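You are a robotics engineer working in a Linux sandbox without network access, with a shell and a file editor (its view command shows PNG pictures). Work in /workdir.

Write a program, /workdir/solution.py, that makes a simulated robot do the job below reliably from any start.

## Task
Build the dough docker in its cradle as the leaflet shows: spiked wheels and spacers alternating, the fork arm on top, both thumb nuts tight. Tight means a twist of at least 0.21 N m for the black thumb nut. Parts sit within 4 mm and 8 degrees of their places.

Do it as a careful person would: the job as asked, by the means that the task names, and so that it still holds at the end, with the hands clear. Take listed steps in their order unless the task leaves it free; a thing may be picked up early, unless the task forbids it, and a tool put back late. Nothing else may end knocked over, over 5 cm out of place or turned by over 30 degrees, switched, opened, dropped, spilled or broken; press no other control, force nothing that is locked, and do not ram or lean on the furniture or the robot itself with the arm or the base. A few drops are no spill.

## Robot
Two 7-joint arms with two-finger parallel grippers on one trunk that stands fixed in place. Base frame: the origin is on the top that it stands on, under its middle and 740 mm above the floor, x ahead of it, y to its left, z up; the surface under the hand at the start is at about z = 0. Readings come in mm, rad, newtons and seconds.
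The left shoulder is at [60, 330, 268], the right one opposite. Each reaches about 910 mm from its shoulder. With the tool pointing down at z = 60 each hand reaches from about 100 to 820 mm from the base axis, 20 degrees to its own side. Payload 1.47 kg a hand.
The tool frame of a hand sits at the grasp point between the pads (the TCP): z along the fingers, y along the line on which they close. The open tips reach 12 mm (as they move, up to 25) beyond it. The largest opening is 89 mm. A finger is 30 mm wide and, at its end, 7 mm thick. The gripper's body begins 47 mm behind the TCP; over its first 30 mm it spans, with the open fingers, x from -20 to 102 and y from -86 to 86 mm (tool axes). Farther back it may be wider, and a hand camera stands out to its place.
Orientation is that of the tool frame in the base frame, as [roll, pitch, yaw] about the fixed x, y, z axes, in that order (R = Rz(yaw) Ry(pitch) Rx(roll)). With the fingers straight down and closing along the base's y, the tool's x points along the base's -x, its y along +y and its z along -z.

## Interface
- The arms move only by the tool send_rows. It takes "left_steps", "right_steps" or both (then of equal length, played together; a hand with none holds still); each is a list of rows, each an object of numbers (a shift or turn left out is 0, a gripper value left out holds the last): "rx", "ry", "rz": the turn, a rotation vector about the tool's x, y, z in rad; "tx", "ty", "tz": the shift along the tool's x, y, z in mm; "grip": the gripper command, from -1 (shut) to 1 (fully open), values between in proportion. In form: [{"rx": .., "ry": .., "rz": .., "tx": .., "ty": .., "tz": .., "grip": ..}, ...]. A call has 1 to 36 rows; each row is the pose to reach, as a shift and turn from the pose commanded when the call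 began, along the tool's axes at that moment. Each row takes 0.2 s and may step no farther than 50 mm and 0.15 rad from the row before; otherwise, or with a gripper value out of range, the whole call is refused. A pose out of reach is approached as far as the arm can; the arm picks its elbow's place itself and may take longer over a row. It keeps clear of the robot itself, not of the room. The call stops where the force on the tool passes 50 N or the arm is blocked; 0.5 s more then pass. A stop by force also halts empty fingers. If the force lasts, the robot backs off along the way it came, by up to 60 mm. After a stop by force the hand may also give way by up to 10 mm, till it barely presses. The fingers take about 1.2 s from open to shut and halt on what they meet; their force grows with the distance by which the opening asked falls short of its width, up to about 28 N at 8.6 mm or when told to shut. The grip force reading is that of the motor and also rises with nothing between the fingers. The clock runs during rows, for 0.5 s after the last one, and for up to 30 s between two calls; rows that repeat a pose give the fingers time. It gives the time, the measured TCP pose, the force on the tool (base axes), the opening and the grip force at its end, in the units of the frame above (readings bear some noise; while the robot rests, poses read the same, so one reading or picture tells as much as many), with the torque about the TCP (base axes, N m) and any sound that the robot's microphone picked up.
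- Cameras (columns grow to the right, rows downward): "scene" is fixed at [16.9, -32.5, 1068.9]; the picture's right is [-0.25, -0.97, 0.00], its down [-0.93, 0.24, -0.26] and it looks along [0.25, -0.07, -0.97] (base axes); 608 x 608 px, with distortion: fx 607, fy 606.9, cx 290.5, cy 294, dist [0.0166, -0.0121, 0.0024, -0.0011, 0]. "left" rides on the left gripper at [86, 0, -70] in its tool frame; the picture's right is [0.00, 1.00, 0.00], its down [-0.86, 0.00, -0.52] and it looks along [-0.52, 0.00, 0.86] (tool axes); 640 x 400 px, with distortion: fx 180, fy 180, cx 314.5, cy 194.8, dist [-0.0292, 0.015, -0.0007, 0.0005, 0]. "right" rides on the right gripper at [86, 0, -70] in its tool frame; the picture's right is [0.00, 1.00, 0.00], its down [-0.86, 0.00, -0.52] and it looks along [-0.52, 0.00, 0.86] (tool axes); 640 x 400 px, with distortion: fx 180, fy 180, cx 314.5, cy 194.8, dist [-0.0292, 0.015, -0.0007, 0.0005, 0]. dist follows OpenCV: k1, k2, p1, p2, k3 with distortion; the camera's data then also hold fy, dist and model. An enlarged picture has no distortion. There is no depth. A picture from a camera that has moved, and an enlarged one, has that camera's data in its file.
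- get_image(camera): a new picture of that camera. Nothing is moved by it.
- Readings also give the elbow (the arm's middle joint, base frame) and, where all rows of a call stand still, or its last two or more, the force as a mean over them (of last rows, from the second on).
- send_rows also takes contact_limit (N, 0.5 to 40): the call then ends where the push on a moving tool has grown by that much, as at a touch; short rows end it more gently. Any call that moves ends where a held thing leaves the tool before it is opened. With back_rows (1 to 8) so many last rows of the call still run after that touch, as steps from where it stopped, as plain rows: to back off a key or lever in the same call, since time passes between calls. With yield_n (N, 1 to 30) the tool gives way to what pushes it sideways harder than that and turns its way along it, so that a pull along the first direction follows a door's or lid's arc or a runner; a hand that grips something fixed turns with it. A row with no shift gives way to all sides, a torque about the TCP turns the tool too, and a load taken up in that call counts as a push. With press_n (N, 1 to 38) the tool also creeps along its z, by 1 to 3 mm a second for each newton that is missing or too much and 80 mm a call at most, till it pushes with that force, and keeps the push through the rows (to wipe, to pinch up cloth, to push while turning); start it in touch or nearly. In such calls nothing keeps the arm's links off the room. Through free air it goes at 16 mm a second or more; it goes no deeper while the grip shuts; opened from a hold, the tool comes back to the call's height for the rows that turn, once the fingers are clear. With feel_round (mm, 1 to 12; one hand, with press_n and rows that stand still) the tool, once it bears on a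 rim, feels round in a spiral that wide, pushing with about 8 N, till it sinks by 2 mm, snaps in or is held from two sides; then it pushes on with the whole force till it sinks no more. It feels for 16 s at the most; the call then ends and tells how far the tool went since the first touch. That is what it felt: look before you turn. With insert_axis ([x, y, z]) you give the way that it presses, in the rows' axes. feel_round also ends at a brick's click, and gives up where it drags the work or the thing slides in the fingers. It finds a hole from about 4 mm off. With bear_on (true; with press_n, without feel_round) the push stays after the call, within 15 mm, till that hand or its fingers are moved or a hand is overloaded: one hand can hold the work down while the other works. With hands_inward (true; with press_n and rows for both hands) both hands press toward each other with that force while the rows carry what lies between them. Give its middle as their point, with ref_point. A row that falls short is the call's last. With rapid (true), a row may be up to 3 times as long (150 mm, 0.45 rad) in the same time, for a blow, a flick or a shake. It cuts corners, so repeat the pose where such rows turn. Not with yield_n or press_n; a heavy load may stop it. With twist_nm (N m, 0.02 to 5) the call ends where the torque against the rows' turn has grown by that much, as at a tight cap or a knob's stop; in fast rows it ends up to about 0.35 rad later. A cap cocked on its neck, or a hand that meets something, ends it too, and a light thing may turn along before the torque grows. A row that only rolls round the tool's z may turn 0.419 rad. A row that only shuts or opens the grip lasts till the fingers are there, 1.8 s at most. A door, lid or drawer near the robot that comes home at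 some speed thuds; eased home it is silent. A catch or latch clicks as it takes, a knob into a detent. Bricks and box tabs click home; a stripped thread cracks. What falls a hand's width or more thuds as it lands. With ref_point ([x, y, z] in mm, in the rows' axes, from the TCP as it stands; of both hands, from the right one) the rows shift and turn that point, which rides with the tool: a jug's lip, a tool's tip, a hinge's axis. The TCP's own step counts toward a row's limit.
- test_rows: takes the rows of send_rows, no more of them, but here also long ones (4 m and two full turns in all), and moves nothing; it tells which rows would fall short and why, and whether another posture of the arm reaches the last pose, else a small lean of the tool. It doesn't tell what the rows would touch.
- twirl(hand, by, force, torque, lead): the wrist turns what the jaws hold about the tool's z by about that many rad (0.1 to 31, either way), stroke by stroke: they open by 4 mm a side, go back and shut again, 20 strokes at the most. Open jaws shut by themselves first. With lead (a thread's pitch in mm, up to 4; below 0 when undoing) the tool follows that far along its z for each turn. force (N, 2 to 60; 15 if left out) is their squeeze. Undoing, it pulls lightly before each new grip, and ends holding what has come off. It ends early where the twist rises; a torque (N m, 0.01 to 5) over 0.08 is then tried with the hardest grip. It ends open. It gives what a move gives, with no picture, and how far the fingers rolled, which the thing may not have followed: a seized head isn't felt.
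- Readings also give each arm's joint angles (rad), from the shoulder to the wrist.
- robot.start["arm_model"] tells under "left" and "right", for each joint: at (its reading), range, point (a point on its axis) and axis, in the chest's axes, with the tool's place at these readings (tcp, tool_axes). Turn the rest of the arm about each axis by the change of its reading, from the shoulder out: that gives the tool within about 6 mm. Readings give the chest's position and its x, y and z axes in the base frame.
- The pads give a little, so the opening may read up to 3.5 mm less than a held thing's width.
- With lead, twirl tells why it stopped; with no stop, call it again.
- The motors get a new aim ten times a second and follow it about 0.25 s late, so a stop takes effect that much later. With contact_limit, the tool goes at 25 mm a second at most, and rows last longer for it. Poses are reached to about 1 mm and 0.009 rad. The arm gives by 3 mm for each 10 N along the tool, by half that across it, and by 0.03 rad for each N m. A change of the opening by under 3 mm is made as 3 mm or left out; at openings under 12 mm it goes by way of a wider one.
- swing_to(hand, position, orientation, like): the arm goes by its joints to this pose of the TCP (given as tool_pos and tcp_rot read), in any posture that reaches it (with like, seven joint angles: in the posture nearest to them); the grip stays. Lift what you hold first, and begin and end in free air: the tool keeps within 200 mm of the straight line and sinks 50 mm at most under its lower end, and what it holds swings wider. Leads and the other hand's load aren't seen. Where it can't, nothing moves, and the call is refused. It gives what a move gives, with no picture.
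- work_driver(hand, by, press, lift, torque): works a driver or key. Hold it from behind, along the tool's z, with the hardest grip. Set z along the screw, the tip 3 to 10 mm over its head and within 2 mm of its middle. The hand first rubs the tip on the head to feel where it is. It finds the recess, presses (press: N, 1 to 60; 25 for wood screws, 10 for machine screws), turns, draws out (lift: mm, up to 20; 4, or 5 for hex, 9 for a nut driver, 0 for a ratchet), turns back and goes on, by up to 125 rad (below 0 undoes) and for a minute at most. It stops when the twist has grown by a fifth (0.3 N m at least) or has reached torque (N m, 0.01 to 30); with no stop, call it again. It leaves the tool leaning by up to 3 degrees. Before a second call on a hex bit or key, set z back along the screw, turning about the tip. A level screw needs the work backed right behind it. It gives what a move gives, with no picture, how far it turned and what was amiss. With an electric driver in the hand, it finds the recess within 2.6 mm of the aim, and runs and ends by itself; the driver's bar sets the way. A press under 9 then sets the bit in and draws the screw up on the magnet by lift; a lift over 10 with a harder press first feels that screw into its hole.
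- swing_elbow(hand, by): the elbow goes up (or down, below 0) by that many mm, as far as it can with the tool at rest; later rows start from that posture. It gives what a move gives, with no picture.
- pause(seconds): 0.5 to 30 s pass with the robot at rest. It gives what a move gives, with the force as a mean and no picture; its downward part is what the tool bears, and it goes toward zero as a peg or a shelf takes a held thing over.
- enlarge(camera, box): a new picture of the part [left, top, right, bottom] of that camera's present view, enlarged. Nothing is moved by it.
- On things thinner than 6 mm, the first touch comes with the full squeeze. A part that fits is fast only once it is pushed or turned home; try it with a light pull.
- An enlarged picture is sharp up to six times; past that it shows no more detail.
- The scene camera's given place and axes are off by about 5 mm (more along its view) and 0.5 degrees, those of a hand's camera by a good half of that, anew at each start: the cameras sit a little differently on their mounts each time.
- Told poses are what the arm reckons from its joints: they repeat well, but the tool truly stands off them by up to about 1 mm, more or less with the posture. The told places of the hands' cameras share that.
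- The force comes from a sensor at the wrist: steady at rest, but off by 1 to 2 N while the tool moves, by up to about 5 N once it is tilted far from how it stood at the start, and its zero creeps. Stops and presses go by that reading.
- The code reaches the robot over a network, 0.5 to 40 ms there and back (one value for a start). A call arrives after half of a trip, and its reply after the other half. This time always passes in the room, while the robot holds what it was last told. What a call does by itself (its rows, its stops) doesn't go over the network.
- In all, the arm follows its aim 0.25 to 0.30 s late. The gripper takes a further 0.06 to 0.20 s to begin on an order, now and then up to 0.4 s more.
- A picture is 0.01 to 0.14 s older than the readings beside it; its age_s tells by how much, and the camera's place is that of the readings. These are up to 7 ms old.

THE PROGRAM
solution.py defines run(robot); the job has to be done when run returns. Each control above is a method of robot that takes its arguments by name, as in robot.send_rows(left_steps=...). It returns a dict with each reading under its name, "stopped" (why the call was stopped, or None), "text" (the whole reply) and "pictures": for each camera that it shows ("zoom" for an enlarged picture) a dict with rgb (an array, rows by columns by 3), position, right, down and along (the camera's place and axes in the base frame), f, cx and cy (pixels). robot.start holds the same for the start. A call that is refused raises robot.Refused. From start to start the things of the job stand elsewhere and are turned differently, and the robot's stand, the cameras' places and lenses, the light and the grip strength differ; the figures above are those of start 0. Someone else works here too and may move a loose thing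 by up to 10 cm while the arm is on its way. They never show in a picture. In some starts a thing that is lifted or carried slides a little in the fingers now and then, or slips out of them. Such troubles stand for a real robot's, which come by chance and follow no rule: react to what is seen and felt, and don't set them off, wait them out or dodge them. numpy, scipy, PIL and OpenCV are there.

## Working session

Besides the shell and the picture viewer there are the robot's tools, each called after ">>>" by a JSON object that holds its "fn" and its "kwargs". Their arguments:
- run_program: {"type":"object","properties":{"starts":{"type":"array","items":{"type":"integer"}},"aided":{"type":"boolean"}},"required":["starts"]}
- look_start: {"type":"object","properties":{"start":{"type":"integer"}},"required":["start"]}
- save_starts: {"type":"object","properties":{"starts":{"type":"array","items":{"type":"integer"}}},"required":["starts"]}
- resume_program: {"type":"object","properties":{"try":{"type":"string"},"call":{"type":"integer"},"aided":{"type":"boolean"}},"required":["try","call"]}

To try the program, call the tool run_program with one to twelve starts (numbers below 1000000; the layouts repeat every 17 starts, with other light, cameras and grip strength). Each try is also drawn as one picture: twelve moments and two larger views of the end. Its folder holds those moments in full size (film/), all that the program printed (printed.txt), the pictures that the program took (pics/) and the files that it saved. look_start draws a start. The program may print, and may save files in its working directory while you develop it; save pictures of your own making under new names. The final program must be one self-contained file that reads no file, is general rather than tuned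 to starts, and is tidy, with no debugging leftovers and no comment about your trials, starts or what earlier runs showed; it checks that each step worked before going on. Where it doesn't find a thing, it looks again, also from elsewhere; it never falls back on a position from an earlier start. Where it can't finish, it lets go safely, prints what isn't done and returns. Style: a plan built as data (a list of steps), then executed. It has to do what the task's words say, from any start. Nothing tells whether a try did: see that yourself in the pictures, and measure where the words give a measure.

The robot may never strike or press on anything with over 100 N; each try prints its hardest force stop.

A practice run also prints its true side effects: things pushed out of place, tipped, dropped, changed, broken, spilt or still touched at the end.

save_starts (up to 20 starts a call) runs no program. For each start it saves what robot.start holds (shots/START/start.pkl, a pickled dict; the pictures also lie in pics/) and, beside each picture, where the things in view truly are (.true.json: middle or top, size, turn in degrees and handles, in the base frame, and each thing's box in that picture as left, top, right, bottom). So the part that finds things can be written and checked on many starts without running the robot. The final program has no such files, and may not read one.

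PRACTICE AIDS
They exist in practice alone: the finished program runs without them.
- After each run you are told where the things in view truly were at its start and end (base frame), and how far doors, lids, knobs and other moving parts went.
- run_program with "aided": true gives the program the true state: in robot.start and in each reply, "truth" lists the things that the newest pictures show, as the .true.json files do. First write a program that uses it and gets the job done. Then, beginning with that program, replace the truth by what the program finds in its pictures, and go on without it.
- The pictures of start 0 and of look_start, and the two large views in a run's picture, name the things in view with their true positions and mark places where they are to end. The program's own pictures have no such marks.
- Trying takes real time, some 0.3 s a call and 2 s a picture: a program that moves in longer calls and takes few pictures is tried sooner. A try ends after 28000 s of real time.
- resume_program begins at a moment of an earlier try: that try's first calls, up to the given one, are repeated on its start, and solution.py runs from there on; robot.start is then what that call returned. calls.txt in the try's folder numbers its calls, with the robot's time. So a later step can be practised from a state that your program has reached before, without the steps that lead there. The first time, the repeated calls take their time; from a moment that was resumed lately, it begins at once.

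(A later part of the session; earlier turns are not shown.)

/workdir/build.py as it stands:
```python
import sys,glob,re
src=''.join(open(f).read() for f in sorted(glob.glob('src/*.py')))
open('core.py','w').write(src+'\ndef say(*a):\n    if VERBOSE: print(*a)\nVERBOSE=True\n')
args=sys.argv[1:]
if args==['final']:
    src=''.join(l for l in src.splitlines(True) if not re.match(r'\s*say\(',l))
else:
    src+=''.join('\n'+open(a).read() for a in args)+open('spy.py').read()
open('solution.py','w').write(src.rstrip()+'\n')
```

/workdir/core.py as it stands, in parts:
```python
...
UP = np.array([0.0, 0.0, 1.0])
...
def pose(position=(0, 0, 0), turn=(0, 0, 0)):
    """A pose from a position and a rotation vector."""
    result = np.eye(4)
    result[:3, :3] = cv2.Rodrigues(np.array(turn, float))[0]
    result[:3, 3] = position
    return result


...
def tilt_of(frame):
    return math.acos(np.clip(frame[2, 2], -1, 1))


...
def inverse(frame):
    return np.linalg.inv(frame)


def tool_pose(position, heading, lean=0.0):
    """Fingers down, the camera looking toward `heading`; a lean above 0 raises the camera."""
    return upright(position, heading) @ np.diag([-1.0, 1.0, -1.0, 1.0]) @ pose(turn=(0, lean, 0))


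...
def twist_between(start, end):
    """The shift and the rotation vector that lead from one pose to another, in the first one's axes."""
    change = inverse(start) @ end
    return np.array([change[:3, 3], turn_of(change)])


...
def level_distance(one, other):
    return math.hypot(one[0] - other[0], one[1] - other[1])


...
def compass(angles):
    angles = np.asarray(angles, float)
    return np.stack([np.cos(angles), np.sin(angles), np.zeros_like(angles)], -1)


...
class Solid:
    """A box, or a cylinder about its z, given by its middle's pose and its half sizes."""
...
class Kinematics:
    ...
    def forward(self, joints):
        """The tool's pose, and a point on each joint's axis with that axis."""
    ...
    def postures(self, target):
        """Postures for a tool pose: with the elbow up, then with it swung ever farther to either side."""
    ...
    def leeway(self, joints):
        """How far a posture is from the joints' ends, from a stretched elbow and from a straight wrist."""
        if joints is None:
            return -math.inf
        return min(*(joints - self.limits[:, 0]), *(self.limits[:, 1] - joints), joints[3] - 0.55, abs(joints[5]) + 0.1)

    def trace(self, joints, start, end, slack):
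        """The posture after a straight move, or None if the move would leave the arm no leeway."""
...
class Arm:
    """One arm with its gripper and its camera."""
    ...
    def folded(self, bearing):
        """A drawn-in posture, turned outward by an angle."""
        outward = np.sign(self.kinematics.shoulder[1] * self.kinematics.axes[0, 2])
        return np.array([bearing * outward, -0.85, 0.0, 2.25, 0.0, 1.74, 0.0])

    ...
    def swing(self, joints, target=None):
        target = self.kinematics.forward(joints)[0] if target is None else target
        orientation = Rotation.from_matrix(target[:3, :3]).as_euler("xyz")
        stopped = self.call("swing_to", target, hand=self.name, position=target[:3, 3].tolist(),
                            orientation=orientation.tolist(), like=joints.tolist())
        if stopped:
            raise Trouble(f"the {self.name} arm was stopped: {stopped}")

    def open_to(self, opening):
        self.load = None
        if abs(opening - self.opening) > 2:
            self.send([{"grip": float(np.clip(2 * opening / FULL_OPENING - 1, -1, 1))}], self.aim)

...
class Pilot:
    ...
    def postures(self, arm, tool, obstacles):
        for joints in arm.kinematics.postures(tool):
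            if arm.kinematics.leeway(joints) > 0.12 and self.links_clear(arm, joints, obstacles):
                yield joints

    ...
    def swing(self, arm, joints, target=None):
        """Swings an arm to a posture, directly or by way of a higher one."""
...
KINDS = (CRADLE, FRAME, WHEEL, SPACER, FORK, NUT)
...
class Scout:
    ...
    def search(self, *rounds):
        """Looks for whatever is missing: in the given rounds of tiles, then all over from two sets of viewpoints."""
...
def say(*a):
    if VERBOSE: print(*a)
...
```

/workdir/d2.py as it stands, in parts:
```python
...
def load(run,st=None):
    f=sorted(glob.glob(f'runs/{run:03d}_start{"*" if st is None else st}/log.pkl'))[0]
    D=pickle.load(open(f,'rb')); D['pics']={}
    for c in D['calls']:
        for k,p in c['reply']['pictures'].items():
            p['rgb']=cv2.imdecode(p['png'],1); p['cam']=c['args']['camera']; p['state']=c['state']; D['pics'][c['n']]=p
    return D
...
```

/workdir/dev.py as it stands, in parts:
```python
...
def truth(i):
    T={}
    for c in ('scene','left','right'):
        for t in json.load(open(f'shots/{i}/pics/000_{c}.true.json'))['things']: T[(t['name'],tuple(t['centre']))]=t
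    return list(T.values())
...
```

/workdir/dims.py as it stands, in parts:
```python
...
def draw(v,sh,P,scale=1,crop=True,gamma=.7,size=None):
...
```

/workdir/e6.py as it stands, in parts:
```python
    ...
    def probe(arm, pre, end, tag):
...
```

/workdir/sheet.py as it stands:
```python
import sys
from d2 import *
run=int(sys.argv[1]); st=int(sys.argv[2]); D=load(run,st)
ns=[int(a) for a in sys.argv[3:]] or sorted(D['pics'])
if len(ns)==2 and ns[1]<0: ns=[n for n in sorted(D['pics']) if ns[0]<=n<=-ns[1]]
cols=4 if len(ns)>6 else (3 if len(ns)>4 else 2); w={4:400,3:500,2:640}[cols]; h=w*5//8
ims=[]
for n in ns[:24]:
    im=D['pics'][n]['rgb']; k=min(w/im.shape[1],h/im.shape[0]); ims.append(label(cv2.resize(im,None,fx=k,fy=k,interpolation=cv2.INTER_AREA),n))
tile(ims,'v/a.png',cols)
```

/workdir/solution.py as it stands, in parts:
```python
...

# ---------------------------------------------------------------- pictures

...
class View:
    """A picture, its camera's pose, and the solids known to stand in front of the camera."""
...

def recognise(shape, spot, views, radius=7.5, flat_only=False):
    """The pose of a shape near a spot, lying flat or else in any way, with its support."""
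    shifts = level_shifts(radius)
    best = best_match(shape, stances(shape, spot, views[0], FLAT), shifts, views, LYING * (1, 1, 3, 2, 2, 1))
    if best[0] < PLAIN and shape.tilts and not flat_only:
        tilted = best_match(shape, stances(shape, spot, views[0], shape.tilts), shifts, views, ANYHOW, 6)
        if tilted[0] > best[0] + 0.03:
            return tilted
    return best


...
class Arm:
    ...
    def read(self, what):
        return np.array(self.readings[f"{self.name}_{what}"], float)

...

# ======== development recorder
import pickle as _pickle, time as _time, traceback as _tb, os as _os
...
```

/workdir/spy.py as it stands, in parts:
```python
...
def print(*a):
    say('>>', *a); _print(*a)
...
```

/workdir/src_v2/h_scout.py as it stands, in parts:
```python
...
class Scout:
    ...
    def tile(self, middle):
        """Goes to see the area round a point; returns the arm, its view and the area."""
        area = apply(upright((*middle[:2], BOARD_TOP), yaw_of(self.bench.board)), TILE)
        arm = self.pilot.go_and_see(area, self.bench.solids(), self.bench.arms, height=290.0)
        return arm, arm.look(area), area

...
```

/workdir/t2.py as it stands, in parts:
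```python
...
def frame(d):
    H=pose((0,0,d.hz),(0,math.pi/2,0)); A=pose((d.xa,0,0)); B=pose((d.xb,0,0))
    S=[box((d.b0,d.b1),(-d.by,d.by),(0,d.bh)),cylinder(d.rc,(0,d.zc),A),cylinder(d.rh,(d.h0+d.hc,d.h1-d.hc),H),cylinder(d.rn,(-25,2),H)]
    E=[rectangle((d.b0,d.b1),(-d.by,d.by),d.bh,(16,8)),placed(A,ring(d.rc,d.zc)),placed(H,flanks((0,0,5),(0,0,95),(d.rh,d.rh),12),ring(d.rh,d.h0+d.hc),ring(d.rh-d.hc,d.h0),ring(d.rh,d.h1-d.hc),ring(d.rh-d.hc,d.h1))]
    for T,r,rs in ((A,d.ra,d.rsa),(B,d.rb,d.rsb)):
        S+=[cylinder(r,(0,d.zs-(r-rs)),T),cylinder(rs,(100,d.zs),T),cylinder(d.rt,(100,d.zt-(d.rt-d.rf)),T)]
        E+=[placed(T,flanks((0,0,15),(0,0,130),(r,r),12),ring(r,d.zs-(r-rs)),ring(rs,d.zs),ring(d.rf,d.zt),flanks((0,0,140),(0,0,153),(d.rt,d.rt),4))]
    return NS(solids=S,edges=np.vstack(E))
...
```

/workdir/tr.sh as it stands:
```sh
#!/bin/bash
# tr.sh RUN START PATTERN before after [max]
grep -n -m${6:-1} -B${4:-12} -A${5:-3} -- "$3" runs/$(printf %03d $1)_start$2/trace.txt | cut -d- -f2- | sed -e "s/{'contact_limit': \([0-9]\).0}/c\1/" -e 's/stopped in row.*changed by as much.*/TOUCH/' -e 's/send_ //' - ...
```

```bash
cd /workdir && grep "??" runs/024_start26/trace.txt | cut -c1-170 | head -12; cat > t18.py <<'EOF'
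from dims import *
import collections
O=pickle.load(open('runs/024_start26/probe.pkl','rb')); base=np.array([60,330,0.])
tab=collections.defaultdict(list)
for o in O:
    t=o['tag']; r=level_distance(o['tool'][:3,3],base)
    k='B' if 'body' in o['why'] else 'A' if 'other' in o['why'] else o['why'][:20]
    if t[0]=='tip': tab[t[:2]+(round(o['left'][0],2),)].append('%d:%.0f%s'%(t[2],r-24.3,k))
    else: tab[t[:3]].append('%d:%.0f%s'%(t[3],r,k))
for k,v in tab.items(): print(k,*v)
EOF
python3 t18.py
```

```text
?? ('tip', 90, 420) every row is in reach
?? ('tip', -45, 420) every row is in reach
('tip', 90, np.float64(2.37)) 10:-5B 30:79B 50:79B 70:79B 90:79B 110:68B 130:67B 150:68B 170:68B 200:64A 230:69A 265:74A 300:72A 330:49A 370:-15A
('tip', 180, np.float64(-2.2)) 10:-5B 30:79B 50:79B 70:79B 90:79B 110:68B 130:67B 150:68B 170:70A 200:70A 230:66A 265:70A 300:138A 330:171A 370:204A 420:238A
('tip', -135, np.float64(-1.44)) 170:68B 200:68A 230:86A 265:145A 300:166A 330:168A 370:160A 420:109A
('tip', -90, np.float64(-0.71)) 170:68B 200:107A 230:137A 265:142A 300:141A 330:134A 370:79A 420:43A
('tip', -45, np.float64(0.08)) 170:68B 200:66A 230:87A 265:92A 300:88A 330:59A 370:4A
('tip', 0, np.float64(0.87)) 170:70A 200:70A 230:68A 265:71A 300:69A 330:45A 370:10A 420:26A
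('tip', 45, np.float64(1.6)) 170:69A 200:69A 230:75A 265:79A 300:77A 330:54A 370:-10A 420:-18A
('hand', 88, -120) 255:192A 200:203A 130:185A 30:178A
('hand', 88, -90) 255:217A 200:227A 130:192A 30:178A
('hand', 88, -60) 255:217A 200:213A 130:192A 30:178A
('hand', 88, -30) 255:188A 200:216A 130:194A 30:178A
('hand', 88, 0) 255:232A 200:250A 130:217A 30:178A
('hand', 88, 30) 255:230A 200:241A 130:178A 30:178A
('hand', 88, 60) 255:192A 200:203A 130:188A 30:178A
('hand', 88, 90) 255:217A 200:227A 130:186A 30:178A
('hand', 88, 120) 255:217A 200:213A 130:185A 30:177A
('hand', 88, 150) 255:185A 200:193A 130:191A 30:178A
('hand', 37, -120) 255:180A 200:192A 130:185A 30:178A
('hand', 37, -90) 255:207A 200:207A 130:192A 30:178A
('hand', 37, -60) 255:207A 200:196A 130:192A 30:178A
('hand', 37, -30) 255:188A 200:216A 130:194A 30:178A
('hand', 37, 0) 255:232A 200:250A 130:217A 30:178A
('hand', 37, 30) 255:230A 200:241A 130:178A 30:178A
('hand', 37, 60) 255:192A 200:194A 130:188A 30:178A
('hand', 37, 90) 255:207A 200:207A 130:186A 30:178A
('hand', 37, 120) 255:207A 200:192A 130:185A 30:177A
('hand', 37, 150) 255:182A 200:193A 130:191A 30:178A
```

```bash
cd /workdir && cat > e6.py <<'EOF'
import re, pickle
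def run(robot):
    readings = dict(robot.start)
    R, L = [Arm(robot, readings, name) for name in ("right", "left")]
    def probe(arm, base, d, z, r0=400, lean=-math.pi / 2):
        hd = math.atan2(-d[1], -d[0])
        pre, end = tool_pose(base + r0 * d + z * UP, hd, lean), tool_pose(base + z * UP, hd, lean)
        rows = [dict(zip(("tx", "ty", "tz", "rx", "ry", "rz"), twist_between(arm.aim, s).ravel().tolist())) for s in (pre, end)]
        t = robot.test_rows(**{arm.name + '_steps': rows})['text']
        m = re.search(r'\(row (\d): (.*?); short by ([\d.]+) mm and ([\d.]+) rad', t)
        return '%d:%.0f%s' % (z, float(m[3]) - 24.3, 'B' if 'body' in m[2] else 'A' if 'other' in m[2] else m[2]) if m and m[1] == '2' else '%d:?(%s)' % (z, t[:30] if not m else m[2][-15:])
    base = np.array([60, -330, 0.]); d = compass(math.radians(50))
    R.swing(R.parking)
    T0 = tool_pose((380, 50, 330), math.radians(-130), -1.2)
    L.swing(max(L.kinematics.postures(T0), key=lambda j: min(L.kinematics.leeway(j), .3)), T0)
    L.open_to(0)
    say('axes', R.kinematics.forward(R.joints)[2][:2], L.kinematics.forward(L.parking)[2][:2])
    for b in (-40, -15, 10):
        R.swing(R.folded(-math.radians(b)))
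        say('right bearing', b, *[probe(L, base, d, z) for z in (170, 200, 230, 265, 300, 330, 370)])
    R.swing(R.parking)
    for a in (0, 30, -20):
        say('pole', a, *[probe(L, np.zeros(3), compass(math.radians(a)), z, 300) for z in (20, 60, 150, 270, 400, 550)])
    say('own', *[probe(L, np.array([60, 330, 0.]), compass(math.radians(-20)), z, 300) for z in (30, 80, 95, 110, 150, 200, 265, 300)])
EOF
python3 build.py e6.py
```

```text
(no output)
```

>>> {"fn": "run_program", "kwargs": {"starts": [26]}}

```text
start 26: the program ran to its end; ended at 14 s after 54 calls; force stops 0; side effects: none; picture: runs/025_start26/film.png
truly, at the start (base frame, mm): docker cradle middle [286.0, -9.0, 56.0], turned 2.0 degrees; docker frame middle [420.0, -365.0, 95.0], turned -90.0 degrees; spiked wheel middle [405.0, 120.0, 31.0], turned -90.0 degrees; spacer middle [423.0, -138.0, 19.0], turned 60.0 degrees; spiked wheel middle [405.0, 208.0, 31.0], turned -90.0 degrees; spacer middle [275.0, -348.0, 19.0], turned 163.0 degrees; spiked wheel middle [405.0, 296.0, 31.0], turned -90.0 degrees; spacer middle [293.0, -402.0, 19.0], turned -4.0 degrees; spiked wheel middle [315.0, 120.0, 31.0], turned -90.0 degrees; spacer middle [156.0, -285.0, 19.0], turned 139.0 degrees; spiked wheel middle [315.0, 208.0, 31.0], turned -90.0 degrees; spacer middle [195.0, -336.0, 19.0], turned -113.0 degrees; spiked wheel middle [315.0, 296.0, 31.0], turned -90.0 degrees; spacer middle [257.0, -473.0, 19.0], turned 4.0 degrees; spiked wheel middle [225.0, 120.0, 31.0], turned -90.0 degrees; fork arm middle [361.0, -360.0, 29.0], turned -90.0 degrees
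truly, at the end (base frame, mm): docker cradle middle [286.0, -9.0, 56.0], turned 2.0 degrees; docker frame middle [420.0, -365.0, 95.0], turned -90.0 degrees; spiked wheel middle [405.0, 120.0, 31.0], turned -90.0 degrees; spacer middle [423.0, -138.0, 19.0], turned 60.0 degrees; spiked wheel middle [405.0, 208.0, 31.0], turned -90.0 degrees; spacer middle [275.0, -348.0, 19.0], turned 163.0 degrees; spiked wheel middle [405.0, 296.0, 31.0], turned -90.0 degrees; spacer middle [293.0, -402.0, 19.0], turned -4.0 degrees; spiked wheel middle [315.0, 120.0, 31.0], turned -90.0 degrees; spacer middle [156.0, -285.0, 19.0], turned 139.0 degrees; spiked wheel middle [315.0, 208.0, 31.0], turned -90.0 degrees; spacer middle [195.0, -336.0, 19.0], turned -113.0 degrees; spiked wheel middle [315.0, 296.0, 31.0], turned -90.0 degrees; spacer middle [257.0, -473.0, 19.0], turned 4.0 degrees; spiked wheel middle [225.0, 120.0, 31.0], turned -90.0 degrees; fork arm middle [361.0, -360.0, 29.0], turned -90.0 degrees
```

```bash
cd /workdir && grep -v "^#" runs/025_start26/trace.txt | cut -c1-250
```

```text
axes [[0.   0.   1.  ]
 [0.65 0.76 0.  ]] [[ 0.    0.   -1.  ]
 [-0.64  0.76  0.  ]]
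right bearing -40 170:68B 200:107A 230:136A 265:140A 300:140A 330:131A 370:71A
right bearing -15 170:68B 200:65A 230:118A 265:123A 300:116A 330:73A 370:35A
right bearing 10 170:68B 200:68A 230:83A 265:88A 300:84A 330:54A 370:1A
pole 0 20:55B 60:55B 150:11B 270:-20B 400:?(every row is in reach) 550:?(every row is in reach)
pole 30 20:55B 60:55B 150:12B 270:-21B 400:?(every row is in reach) 550:?(every row is in reach)
pole -20 20:?(rm is stretched) 60:?(rm is stretched) 150:?(rm is stretched) 270:?(rm is stretched) 400:?(rm is stretched) 550:?(rm is stretched)
own 30:85B 80:85B 95:84B 110:73B 150:73B 200:70B 265:67B 300:62B
TIME 22 {'swing_to': 4, 'send_rows': 1, 'test_rows': 17} cpu 1 MB 92 Sat Dec 26 03:22:49 2026
```

```bash
cd /workdir && grep -n "EXAMINE spacer\|BOARD\|LEVEL" runs/022_start27/trace.txt | cut -c1-200; cat t12.py; python3 -c "
from dims import *
print([t for t in truth(10) if t['name']=='spacer'])"
```

```text
49:BOARD [ 353.63 -121.63   14.  ] -0.006176275394129706
98:EXAMINE spacer 0.87 [ 354.26 -410.26   19.99] yaw 0.0 tilt 0.4
103:EXAMINE spacer 0.85 [ 352.7  -493.83   21.22] yaw 0.0 tilt 0.5
108:EXAMINE spacer 0.95 [ 256.45 -383.75   18.84] yaw 0.0 tilt 0.3
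113:EXAMINE spacer 0.94 [ 273.61 -476.49   19.95] yaw -0.0 tilt 0.2
118:EXAMINE spacer 0.87 [ 350.08 -319.28   20.66] yaw 0.0 tilt 0.8
123:EXAMINE spacer 0.69 [ 355.46 -410.77   19.49] yaw 0.2 tilt 1.0
129:EXAMINE spacer 0.62 [567.23 181.84  14.27] yaw -174.1 tilt 92.8
153:LEVEL 0.5115721047059179 [ 0.    0.38  0.61  0.36  0.87  0.66  0.21  0.81  0.06  1.49  2.72  0.34  1.45  2.16  1.94  0.41 -1.34]
472:EXAMINE spacer 0.89 [ 313.36 -442.12   19.98] yaw -14.9 tilt 0.2
# offline planning check with true poses
from d2 import *
import sys,time
class R:
    Refused=KeyError
    def __init__(s,st): s.start=st
names={'docker cradle':CRADLE,'docker frame':FRAME,'spiked wheel':WHEEL,'spacer':SPACER,'fork arm':FORK}
def world(i):
    st=start(i); r=R(st); rd=dict(st)
    bench=Bench(st,[Arm(r,rd,n) for n in ('right','left')]); pilot=Pilot(bench); f=Fitter(bench,pilot,None)
    bench.board=upright(F(i)*(1,1,0)+(-115,293,14)); pilot.choose_parking()
    for t in truth(i):
        sh=names.get(t['name']) or (NUT if 'nut' in t['name'] else None)
        if sh is None: continue
        P=upright(t['centre'],math.radians(t.get('yaw') or 0))
        if sh is CRADLE: P=P@pose((-34.8,0,-32.5))
        if sh is FRAME: P=P@pose((0,0,-77.3))
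        if t.get('tilt',0)>5: P=pose(t['centre'],(0,-math.radians(t['tilt']),0))
        bench.add(Thing(sh,P))
    return bench,pilot,f
if __name__=='__main__':
  for i in map(int,sys.argv[1:]) if sys.argv[1:] else range(17):
    t0=time.time(); bench,pilot,f=world(i); plan=make_plan(); out=[]
    print(i,'park',[round(a.parking[0],1) for a in bench.arms],'cradle',bench.the(CRADLE).position.round(),round(math.degrees(yaw_of(bench.the(CRADLE).frame))),{s.name:bench.missing(s) for s in KINDS if bench.missing(s)})
    for step in plan:
        sh=step.shape
        takers=[(a,st) for st in sh.styles for a in bench.arms if f.way_in(a,step,Thing(sh,inverse(grasp_pose(sh,0,*st))))]
        parts=bench.all_of(sh); s=''.join(sorted({a.name[0] for a,_ in takers})) or 'NONE'
        got=None
        for spare,part,(arm,st) in itertools.product((ROOMY,TIGHT),parts,takers):
            part.frame=righted(part)
            if f.square_hold(arm,st,part,spare): got=part; s+=':'+arm.name[0].upper()+('' if spare==ROOMY else 't')+(str(st) if st!=sh.styles[0] else ''); break
        if not got and parts:
            got=parts[0]; a,h=next(((a,h) for a in bench.arms for h in [f.any_hold(a,got)] if h),(None,None)); s+=':'+(a.name[0]+'A%.0f%s'%(math.degrees(math.asin(h[1].goal[2,0])),inverse(h[0])[:3,3].round(1))+('' if f.way_down(a,Thing(sh,inverse(h[0])),takers[0][0]) else 'NOLAY') if h else 'NOHOLD')
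        if got: bench.things.remove(got)
        if sh is FRAME:
            c=bench.the(CRADLE); bench.things.remove(c); bench.things.append(Thing(FRAME,c.frame@SEAT)); bench.built.append(Thing(CRADLE,inverse(SEAT)))
        else: bench.built.append(Thing(sh,step.seat))
        out.append(s)
    print('   ',' | '.join(out),'%.0fs'%(time.time()-t0),flush=True)
[{'name': 'spacer', 'centre': [350.0, -320.0, 19.0], 'size': [25.0, 25.0, 9.0], 'yaw': -90.0, 'tilt': 0, 'foot_top_z': [14.0, 23.0], 'box': [187, 112, 203, 126]}, {'name': 'spacer', 'centre': [355.0, -411.0, 19.0], 'size': [25.0, 25.0, 9.0], 'yaw': 151.0, 'tilt': 0, 'foot_top_z': [14.0, 23.0], 'box': [142, 115, 159, 129]}, {'name': 'spacer', 'centre': [353.0, -495.0, 19.0], 'size': [25.0, 25.0, 9.0], 'yaw': -111.0, 'tilt': 0, 'foot_top_z': [14.0, 23.0], 'box': [96, 113, 116, 128]}, {'name': 'spacer', 'centre': [257.0, -384.0, 19.0], 'size': [25.0, 25.0, 9.0], 'yaw': -113.0, 'tilt': 0, 'foot_top_z': [14.0, 23.0], 'box': [126, 49, 148, 69]}, {'name': 'spacer', 'centre': [182.0, -339.0, 12.0], 'size': [25.0, 25.0, 9.0], 'yaw': -97.0, 'tilt': 90, 'foot_top_z': [-3.0, 27.0], 'box': [128, -17, 156, 3]}, {'name': 'spacer', 'centre': [274.0, -477.0, 19.0], 'size': [25.0, 25.0, 9.0], 'yaw': -24.0, 'tilt': 0, 'foot_top_z': [14.0, 23.0], 'box': [72, 60, 98, 80]}]
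```

```bash
cd /workdir && W=170 ./tr.sh 22 18 "Trouble with the spacer 3" 14 0 | cut -c1-200;  grep -n "CHECK\|CALIB\|LEVEL" runs/022_start18/trace.txt | cut -c1-200
```

```text
height 76.32 of 29.5 0.0 (0, 0) at [-0.51  0.29]
#274 550s r c7 [548.8, -245.4, 187.1] F [-0.1, -0.3, -0.7] w 24.4 25.1
#275 556s r c4 [548.7, -245.1, 136.4] F [0.0, -0.5, -0.7] w 24.4 24.8
height 29.5 of 29.5 0.0 (0.7, 0) at [ 0.41 -0.03]
#276 557s r  [548.7, -245.1, 136.4] F [0.0, -0.5, -0.6] w 37.7 0.1
#277 559s r c7 [548.8, -245.0, 161.7] F [-0.2, -0.4, -0.6] w 37.7 0.0
#278 560s r  [548.4, -245.1, 252.6] F [0.0, -0.5, -0.9] w 37.7 0.1
#279 enlarge right 
CHECK spacer 3 on the axle 0.92 [ 1.19 -0.28 -2.76] [ 0.01 -0.03  9.74]
#280 562s swing r  [527.6, -282.5, 254.9] F [0.0, -0.4, -0.6] w 37.7 0.1
#281 enlarge right 
#282 564s swing r  [446.5, -335.4, 255.3] F [-0.2, -0.6, -0.4] w 37.7 0.1
#283 enlarge right 
CHECK spacer 3 on the axle 0.8 [-0.02 -0.16 -3.75] [ 0.1   0.11 -9.74]
>> Trouble with the spacer 3 on the axle: the spacer is not on its seat.
34:CALIBRATE right [0.86, 0.81] [ 515.73 -244.54   23.  ] tilt 0.87 [-2.45  1.72 -0.56] [-0.2   0.03  0.06]
48:CALIBRATE left [0.8, 0.75] [ 516.53 -243.71   22.99] tilt 0.81 [-2.94  3.65  0.38] [ 0.18  0.47 -0.28]
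158:LEVEL 2.280178238766112 [-0.01 -2.12  1.56  2.77  1.56  2.49  2.79  1.6   3.1   2.46  3.04  1.47  2.64  2.96  3.68  2.1  -0.1 ]
190:CHECK frame in the cradle 0.67 [-1.04  0.55 -0.59] [-0.29  0.14 -0.22]
219:CHECK spiked wheel 1 on the axle 0.83 [-0.07 -0.43 -0.11] [-0.03  0.08 -1.25]
248:CHECK spacer 1 on the axle 0.95 [-0.2  -0.18  0.47] [-0.02 -0.09 -0.  ]
277:CHECK spiked wheel 2 on the axle 0.77 [ 0.29  0.59 -0.63] [ 0.07  0.11 -1.68]
306:CHECK spacer 2 on the axle 0.95 [-0.18  0.24 -0.63] [ 0.   -0.06  9.74]
335:CHECK spiked wheel 3 on the axle 0.74 [-0.26  0.28 -0.57] [ 0.04  0.06 -0.95]
370:CHECK spacer 3 on the axle 0.92 [ 1.19 -0.28 -2.76] [ 0.01 -0.03  9.74]
375:CHECK spacer 3 on the axle 0.8 [-0.02 -0.16 -3.75] [ 0.1   0.11 -9.74]
404:CHECK spacer 3 on the axle 0.9 [-0.13  0.42  7.28] [-0.11  0.02 -0.  ]
409:CHECK spacer 3 on the axle 0.66 [ 1.94 -0.01  8.31] [0.03 0.04 9.74]
462:CHECK spacer 3 on the axle 0.0 [ 0.  0. -3.] [-0.  0.  0.]
467:CHECK spacer 3 on the axle 0.0 [ 0.  0. -3.] [-0.  0.  0.]
650:CHECK spacer 3 on the axle 0.0 [ 0.  0. -3.] [-0. -0.  0.]
655:CHECK spacer 3 on the axle 0.0 [ 0.  0. -3.] [-0. -0.  0.]
```

```bash
cd /workdir && sed -n 175,372p runs/022_start18/trace.txt | grep "follow frame\|follow cradle\|^held\|^height" | cut -c1-150
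```

```text
follow cradle 0.77 [ 515.6  -244.23   20.49] by [ 0.01  0.1  -0.14] [ 0.44 -0.12 -0.04]
held 0.8 [-41.07   1.81  81.91] by [-4.65  1.77 -0.  ] [-1.08 -1.86 -0.5 ]
height 8.32 of 0.0 0.0 (0, 0) at [-0.29  0.17]
height 0.63 of 0.0 0.0 (0, 0) at [ 0.15 -0.13]
follow frame 0.83 [ 461.14 -240.57   21.18] by [-0.59  0.39  0.12] [-0.15  0.27 -0.06]
follow frame 0.83 [ 461.35 -240.48   21.57] by [0.2  0.1  0.39] [-0.07 -0.03  0.2 ]
held 0.8 [ 0.8  -0.56 15.96] by [ 0.33 -0.64 -0.89] [ 0.66 -0.61  0.25]
height 82.96 of 82.6 0.0 (0, 0) at [-0.33 -0.23]
follow frame 0.83 [ 461.47 -240.37   21.6 ] by [0.12 0.1  0.03] [ 0.06  0.08 -0.  ]
follow frame 0.83 [ 461.39 -240.38   21.73] by [-0.08 -0.    0.12] [-0.04  0.   -0.07]
held 0.87 [ 0.64 -0.61 21.28] by [ 0.62 -0.63 -0.79] [-0.14 -0.82 -0.01]
height 67.47 of 67.8 0.0 (0, 0) at [-0.32  0.09]
follow frame 0.81 [ 461.34 -240.26   21.73] by [-0.05  0.11  0.  ] [0.04 0.03 0.07]
follow frame 0.81 [ 461.18 -240.23   22.06] by [-0.16  0.03  0.33] [-0.08 -0.11 -0.04]
held 0.79 [ 0.09 -0.6  18.23] by [ 0.16 -0.22  0.93] [ 0.1  -0.9   0.24]
height 60.8 of 61.4 0.0 (0, 0) at [-0.1  -0.06]
follow frame 0.81 [ 460.82 -240.19   22.  ] by [-0.36  0.04 -0.05] [0.08 0.04 0.43]
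follow frame 0.84 [ 460.88 -240.16   22.01] by [0.06 0.03 0.01] [-0.01 -0.   -0.05]
held 0.86 [ 0.8  -0.54 21.5 ] by [ 0.88 -0.33 -0.38] [ 0.23 -0.    0.1 ]
height 48.32 of 48.6 0.0 (0, 0) at [-0.1 -0.1]
follow frame 0.82 [ 461.17 -240.14   22.  ] by [ 0.29  0.02 -0.01] [0.07 0.04 0.08]
follow frame 0.8 [ 461.1  -240.1    22.26] by [-0.08  0.04  0.27] [-0.06 -0.08  0.01]
held 0.8 [ 1.51 -0.51 15.52] by [ 1.7  -0.2  -0.86] [-0.06 -0.14  0.07]
height 45.31 of 45.1 0.0 (0, 0) at [ 0.02 -0.23]
follow frame 0.81 [ 461.09 -240.12   22.19] by [-0.01 -0.02 -0.08] [ 0.02  0.1  -0.01]
follow frame 0.71 [ 462.12 -239.82   22.94] by [1.03 0.3  0.75] [-0.12  0.02 -0.23]
held 0.88 [-0.3  -0.59 21.57] by [-0.14 -0.47 -0.19] [-0.15 -1.22  0.04]
height 76.21 of 29.5 0.0 (0, 0) at [-0.15  0.32]
height 76.32 of 29.5 0.0 (0, 0) at [-0.51  0.29]
height 29.5 of 29.5 0.0 (0.7, 0) at [ 0.41 -0.03]
```

```bash
cd /workdir && sed -n 92,130p runs/022_start27/trace.txt | grep -v "swing" | cut -c1-420; python3 sheet.py 22 27 $(python3 -c "
from d2 import *
D=load(22,27); ns=sorted(D['pics']); print(*ns[:8])")
```

```text
EXAMINE spiked wheel 0.72 [274.66  69.78  31.06] yaw 0.2 tilt 0.2
hints spacer True [(np.float64(0.55), [356.0, -412.0, 17.0]), (np.float64(0.55), [353.0, -494.0, 14.0]), (np.float64(0.55), [354.0, -494.0, 17.0]), (np.float64(0.54), [356.0, -411.0, 17.0]), (np.float64(0.54), [258.0, -384.0, 16.0]), (np.float64(0.53), [274.0, -476.0, 17.0]), (np.float64(0.53), [350.0, -320.0, 15.0]), (np.float64(0.53), [361.0, -408.0, 9.0]), (np.float64(0.52), [356.0, -319.0, 7.0]), (np.float64(0.52
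#80 enlarge right 
#82 enlarge right 
EXAMINE spacer 0.87 [ 354.26 -410.26   19.99] yaw 0.0 tilt 0.4
#84 enlarge right 
#86 enlarge right 
EXAMINE spacer 0.85 [ 352.7  -493.83   21.22] yaw 0.0 tilt 0.5
#88 enlarge right 
#90 enlarge right 
EXAMINE spacer 0.95 [ 256.45 -383.75   18.84] yaw 0.0 tilt 0.3
#92 enlarge right 
#94 enlarge right 
EXAMINE spacer 0.94 [ 273.61 -476.49   19.95] yaw -0.0 tilt 0.2
#96 enlarge right 
#98 enlarge right 
EXAMINE spacer 0.87 [ 350.08 -319.28   20.66] yaw 0.0 tilt 0.8
#100 enlarge right 
#102 enlarge right 
EXAMINE spacer 0.69 [ 355.46 -410.77   19.49] yaw 0.2 tilt 1.0
hints spacer False [(np.float64(0.32), [563.0, 176.0, 31.0]), (np.float64(0.25), [177.0, -351.0, 28.0]), (np.float64(0.22), [179.0, -340.0, 31.0]), (np.float64(0.16), [568.0, -3.0, 27.0])]
#104 enlarge right 
#106 enlarge right 
EXAMINE spacer 0.62 [567.23 181.84  14.27] yaw -174.1 tilt 92.8
hints fork arm True [(np.float64(0.49), [411.0, -409.0, 28.0]), (np.float64(0.43), [412.0, -410.0, 29.0]), (np.float64(0.11), [270.0, 108.0, 13.0]), (np.float64(0.1), [446.0, -374.0, 3.0])]
```

View /workdir/v/a.png

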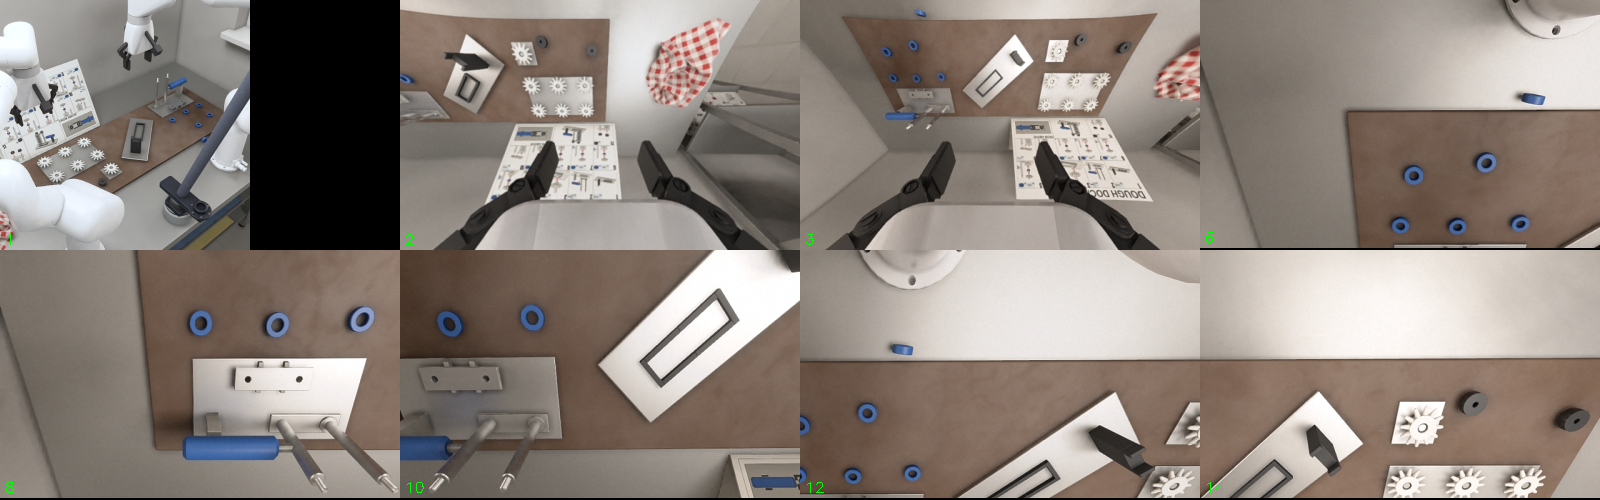

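```bash
cd /workdir
cat > replay.py <<'EOF'
import sys,pickle,re,cv2,numpy as np,types
run,st=int(sys.argv[1]),int(sys.argv[2]); d=f'runs/{run:03d}_start{st}'
D=pickle.load(open(d+'/log.pkl','rb'))
src=open(d+'/solution.py').read().split('# ======== development recorder')[0]
M=types.ModuleType('old'); sys.modules['old']=M; M.say=lambda *a:None; M.print=lambda *a:None
exec(compile(src,'old','exec'),M.__dict__)
class Done(BaseException): pass
class Rob:
    class Refused(Exception): pass
    start=D['start']; i=0
    def __getattr__(s,name):
        def call(**kw):
            if s.i>=len(D['calls']): raise Done
            c=D['calls'][s.i]
            if c['call']!=name or (name=='swing_to' and np.abs(np.subtract(kw['position'],c['args']['position'])).max()>.5):
                if name=='swing_to': raise s.Refused('no way')
                print('diverged',c['n'],c['call'],name); raise Done
            s.i+=1; r=dict(c['reply']); r['pictures']={k:dict(p,rgb=cv2.imdecode(p['png'],1),n=c['n']) for k,p in r['pictures'].items()}
            return r
        return call
rob=Rob(); cases=[]
vi=M.View.__init__
def init(s,p,*a,**k): vi(s,p,*a,**k); s.n=p.get('n')
M.View.__init__=init
V=lambda v:dict(n=v.n,frame=v.frame.copy(),screens=[(s.frame,s.half,s.round) for s in v.screens])
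ctx={}
bm=M.best_match
def best_match(shape,guesses,shifts,views,spread,tries=4):
    guesses=list(guesses); r=bm(shape,guesses,shifts,views,spread,tries)
    f=sys._getframe(1); who=f.f_code.co_name; up=f.f_back.f_code.co_name
    if who=='recognise': who,up=up,who
    if who in('sight','follow','check','examine'):
        L=f.f_locals; ex={}
        if who=='sight': ex=dict(tool=L['tool'],load=L['load'].frame.copy(),host=L['host'].frame.copy())
        if who=='check': ex=dict(seat=L['seat'],host=L['host'].frame.copy(),words=L['step'].words)
        cases.append(dict(who=who,up=up,n=rob.i,shape=shape.name,guess=guesses[len(guesses)//2 if who=='sight' else 0],views=[V(v) for v in views],score=r[0],frame=r[1],**ex))
    return r
M.best_match=best_match
try: M.run(rob)
except Done: pass
pickle.dump(cases,open(d+'/cases.pkl','wb')); print(st,rob.i,len(D['calls']),len(cases))
EOF
export OMP_NUM_THREADS=1 OPENBLAS_NUM_THREADS=1; time (echo 17 18 23 24 26 27 29 33 | xargs -n1 -P2 python3 replay.py 22)
```

```text
17 520 520 114
23 602 602 137
24 574 574 136
18 575 575 119
26 371 371 77
Still running in the background as job /tmp/bash_jobs.1000/708f55afbd4c (pid 4623).
```

```bash
cd /workdir && cat > cs.py <<'EOF'
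from dims import *
SH={s.name:s for s in KINDS}
_D={}
def cases(run,st):
    if (run,st) not in _D:
        _D.clear(); _D[run,st]=pickle.load(open(f'runs/{run:03d}_start{st}/log.pkl','rb'))
    C=pickle.load(open(f'runs/{run:03d}_start{st}/cases.pkl','rb'))
    for c in C: c['key']=(run,st); c['sh']=SH[c['shape']]
    return C
def views(c):
    D=_D[c['key']]; out=[]
    for v in c['views']:
        k=next(k for k in D['calls'] if k['n']==v['n']); p=dict(next(iter(k['reply']['pictures'].values()))); p['rgb']=cv2.imdecode(p['png'],1)
        w=View(p,screens=[Solid(*s) for s in v['screens']]); w.frame=v['frame']; w.n=v['n']; out.append(w)
    return out
EOF
cat > t19.py <<'EOF'
from cs import *
ims=[]
for c in cases(22,17):
    if c['who']=='sight' and c['shape']=='spacer':
        d=(inverse(c['tool'])@c['frame']-c['load'])[:3,3]
        print(c['n'],round(c['score'],2),(inverse(c['tool'])@c['frame'])[:3,3],d,np.degrees(twist_between(c['tool'],c['frame']@pose(turn=(math.pi,0,0)))[1])[:2], 'tilt %.1f'%np.degrees(tilt_of(c['frame'])))
        v=views(c)[0]
        if c['score']<.78 and len(ims)<6: ims+=[draw(v,c['sh'],c['frame'],size=(520,330)),draw(v,c['sh'],c['tool']@c['load'],size=(520,330))]
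tile(ims,'v/a.png',2)
EOF
python3 t19.py
```

```text
185 0.67 [-4.36 -0.34 29.99] [-4.26 -0.38  7.71] [-2.27 11.2 ] tilt 11.5
195 0.65 [-7.76 -0.53 34.3 ] [-3.4  -0.19  4.31] [-1.9  12.18] tilt 1.2
207 0.68 [-5.26 -0.35 30.97] [ 2.5   0.18 -3.33] [-3.11 10.25] tilt 2.2
247 0.84 [-1.38 -0.03 23.33] [-1.12  0.33  0.87] [ 0.07 -0.83] tilt 0.8
299 0.83 [-1.49 -0.59 23.46] [-1.58 -0.82  1.78] [-0.21 -1.76] tilt 1.4
347 0.84 [-1.44 -0.45 24.38] [-1.22 -0.33  1.72] [ 0.18 -1.05] tilt 1.2
395 0.84 [-1.14 -0.29 23.48] [-0.56 -0.2   1.43] [ 0.18 -0.89] tilt 0.6
475 0.6 [-4.98 -0.39 29.7 ] [-4.73 -0.41  7.39] [-7.96  8.7 ] tilt 11.0
485 0.65 [-6.24 -0.33 31.23] [-1.26  0.06  1.52] [-8.06  6.94] tilt 1.6
497 0.65 [-7.76 -0.82 34.04] [-1.52 -0.49  2.81] [-6.91  8.87] tilt 1.8
```

View /workdir/v/a.png

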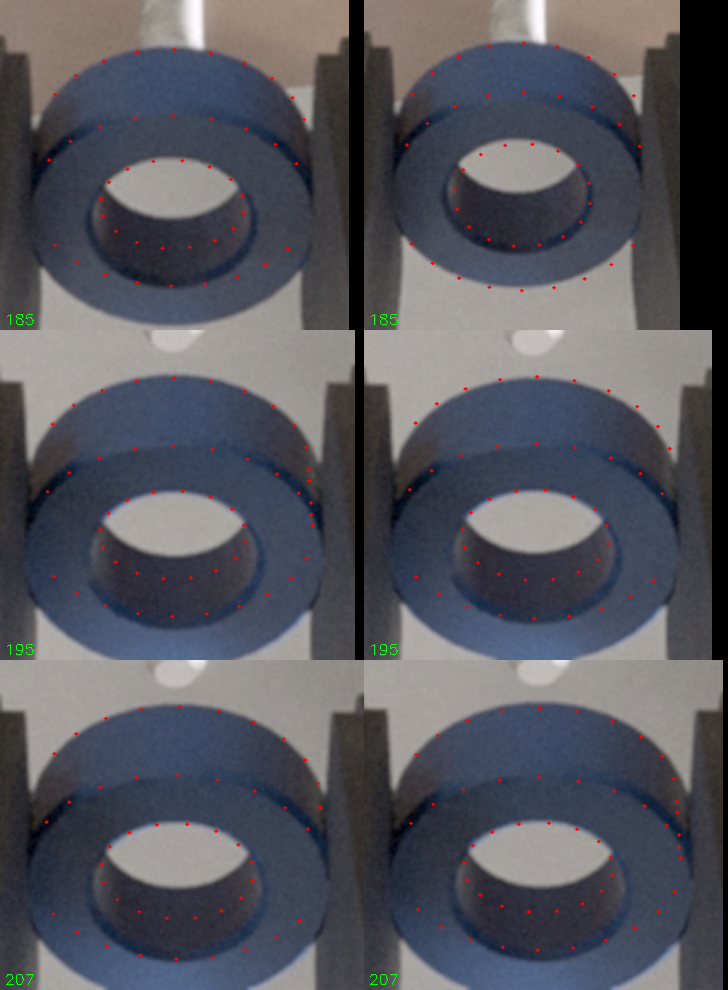

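```bash
cd /workdir && cat /tmp/bash_jobs.1000/708f55afbd4c/stdout | tail -3; cat > taps.py <<'EOF'
import sys,re,glob
for f in sorted(glob.glob(f'runs/{int(sys.argv[1]):03d}_start*/trace.txt')):
    out=[];cur=[];name=''
    for l in open(f):
        if l.startswith('PICK'): name=l.split()[2][:3]
        if l.startswith('held'): cur.append('|')
        m=re.match(r'height ([-\d.]+) of ([-\d.]+) ([-\d.]+) \((.*?)\)',l)
        if m: cur.append((float(m[1]),float(m[2])+float(m[3]),m[4].replace(' ','')))
        if l.startswith(('CHECK','>> Trouble')) and cur:
            t=[c for c in cur if c!='|']
            if t: out.append(name+(':%.1f'%(t[0][0]-t[0][1]) if len(t)==1 and name in('for','thu','fra') else '' if len(t)==1 else ':%d(%s)'%(len(t),t[-1][2] if t[-1][0]<t[-1][1]+2.5 else 'FAIL')))
            cur=[]
    print(f.split('/')[1],*out)
EOF
python3 taps.py 22
```

```text
24 574 574 136
18 575 575 119
26 371 371 77
022_start17 fra:5(0,0) spi spa:16(FAIL) spa:4(-0.7,0) spi spa:4(-0.7,0) spi spa:4(-0.7,0) spi spa:4(-0.7,0) spi spa:16(FAIL)
022_start18 fra:2(0,0) spi spa spi spa spi spa:3(0.7,0) spa spa spa
022_start23 fra:2(0,0) spi spa spi spa spi spa spi spa:4(-0.7,0) spi spa:4(-0.7,0) spi spa:4(-0.7,0) spi for:-0.5 thu:-0.6 thu:2(0,0)
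022_start24 fra:0.3 spi:3(0.7,0) spa:4(-0.7,0) spi spa:4(-0.7,0) spi spa spi:4(-0.7,0) spa:6(0,0.7) spi spa spi spa:4(-0.7,0) spi for:2(0,0) thu:-0.2 thu:-0.1
022_start26 fra:-0.2 spi spa:4(-0.7,0) spi spa:9(-1.4,0) spi spa:4(-0.7,0) spi
022_start27 fra:-1.0 spi spa spi spa spi spa spi spa spi:2(0,0) spa spi
022_start29 fra:1.2 spi spa spi spa spi:4(-0.7,0) spa spi spa spi spa spi spa spi:9(-1.4,0) for:0.3 thu:-0.6
022_start33 fra:0.5 spi:4(-0.7,0) spa spi:4(-0.7,0) spa:4(-0.7,0) spi:4(-0.7,0) spa:9(-1.4,0) spi:9(-1.4,0) spa:4(-0.7,0) spi:4(-0.7,0) spa:4(-0.7,0) spi:4(-0.7,0) spa:4(-0.7,0) spi for:4(-0.7,0) thu:-0.7
```

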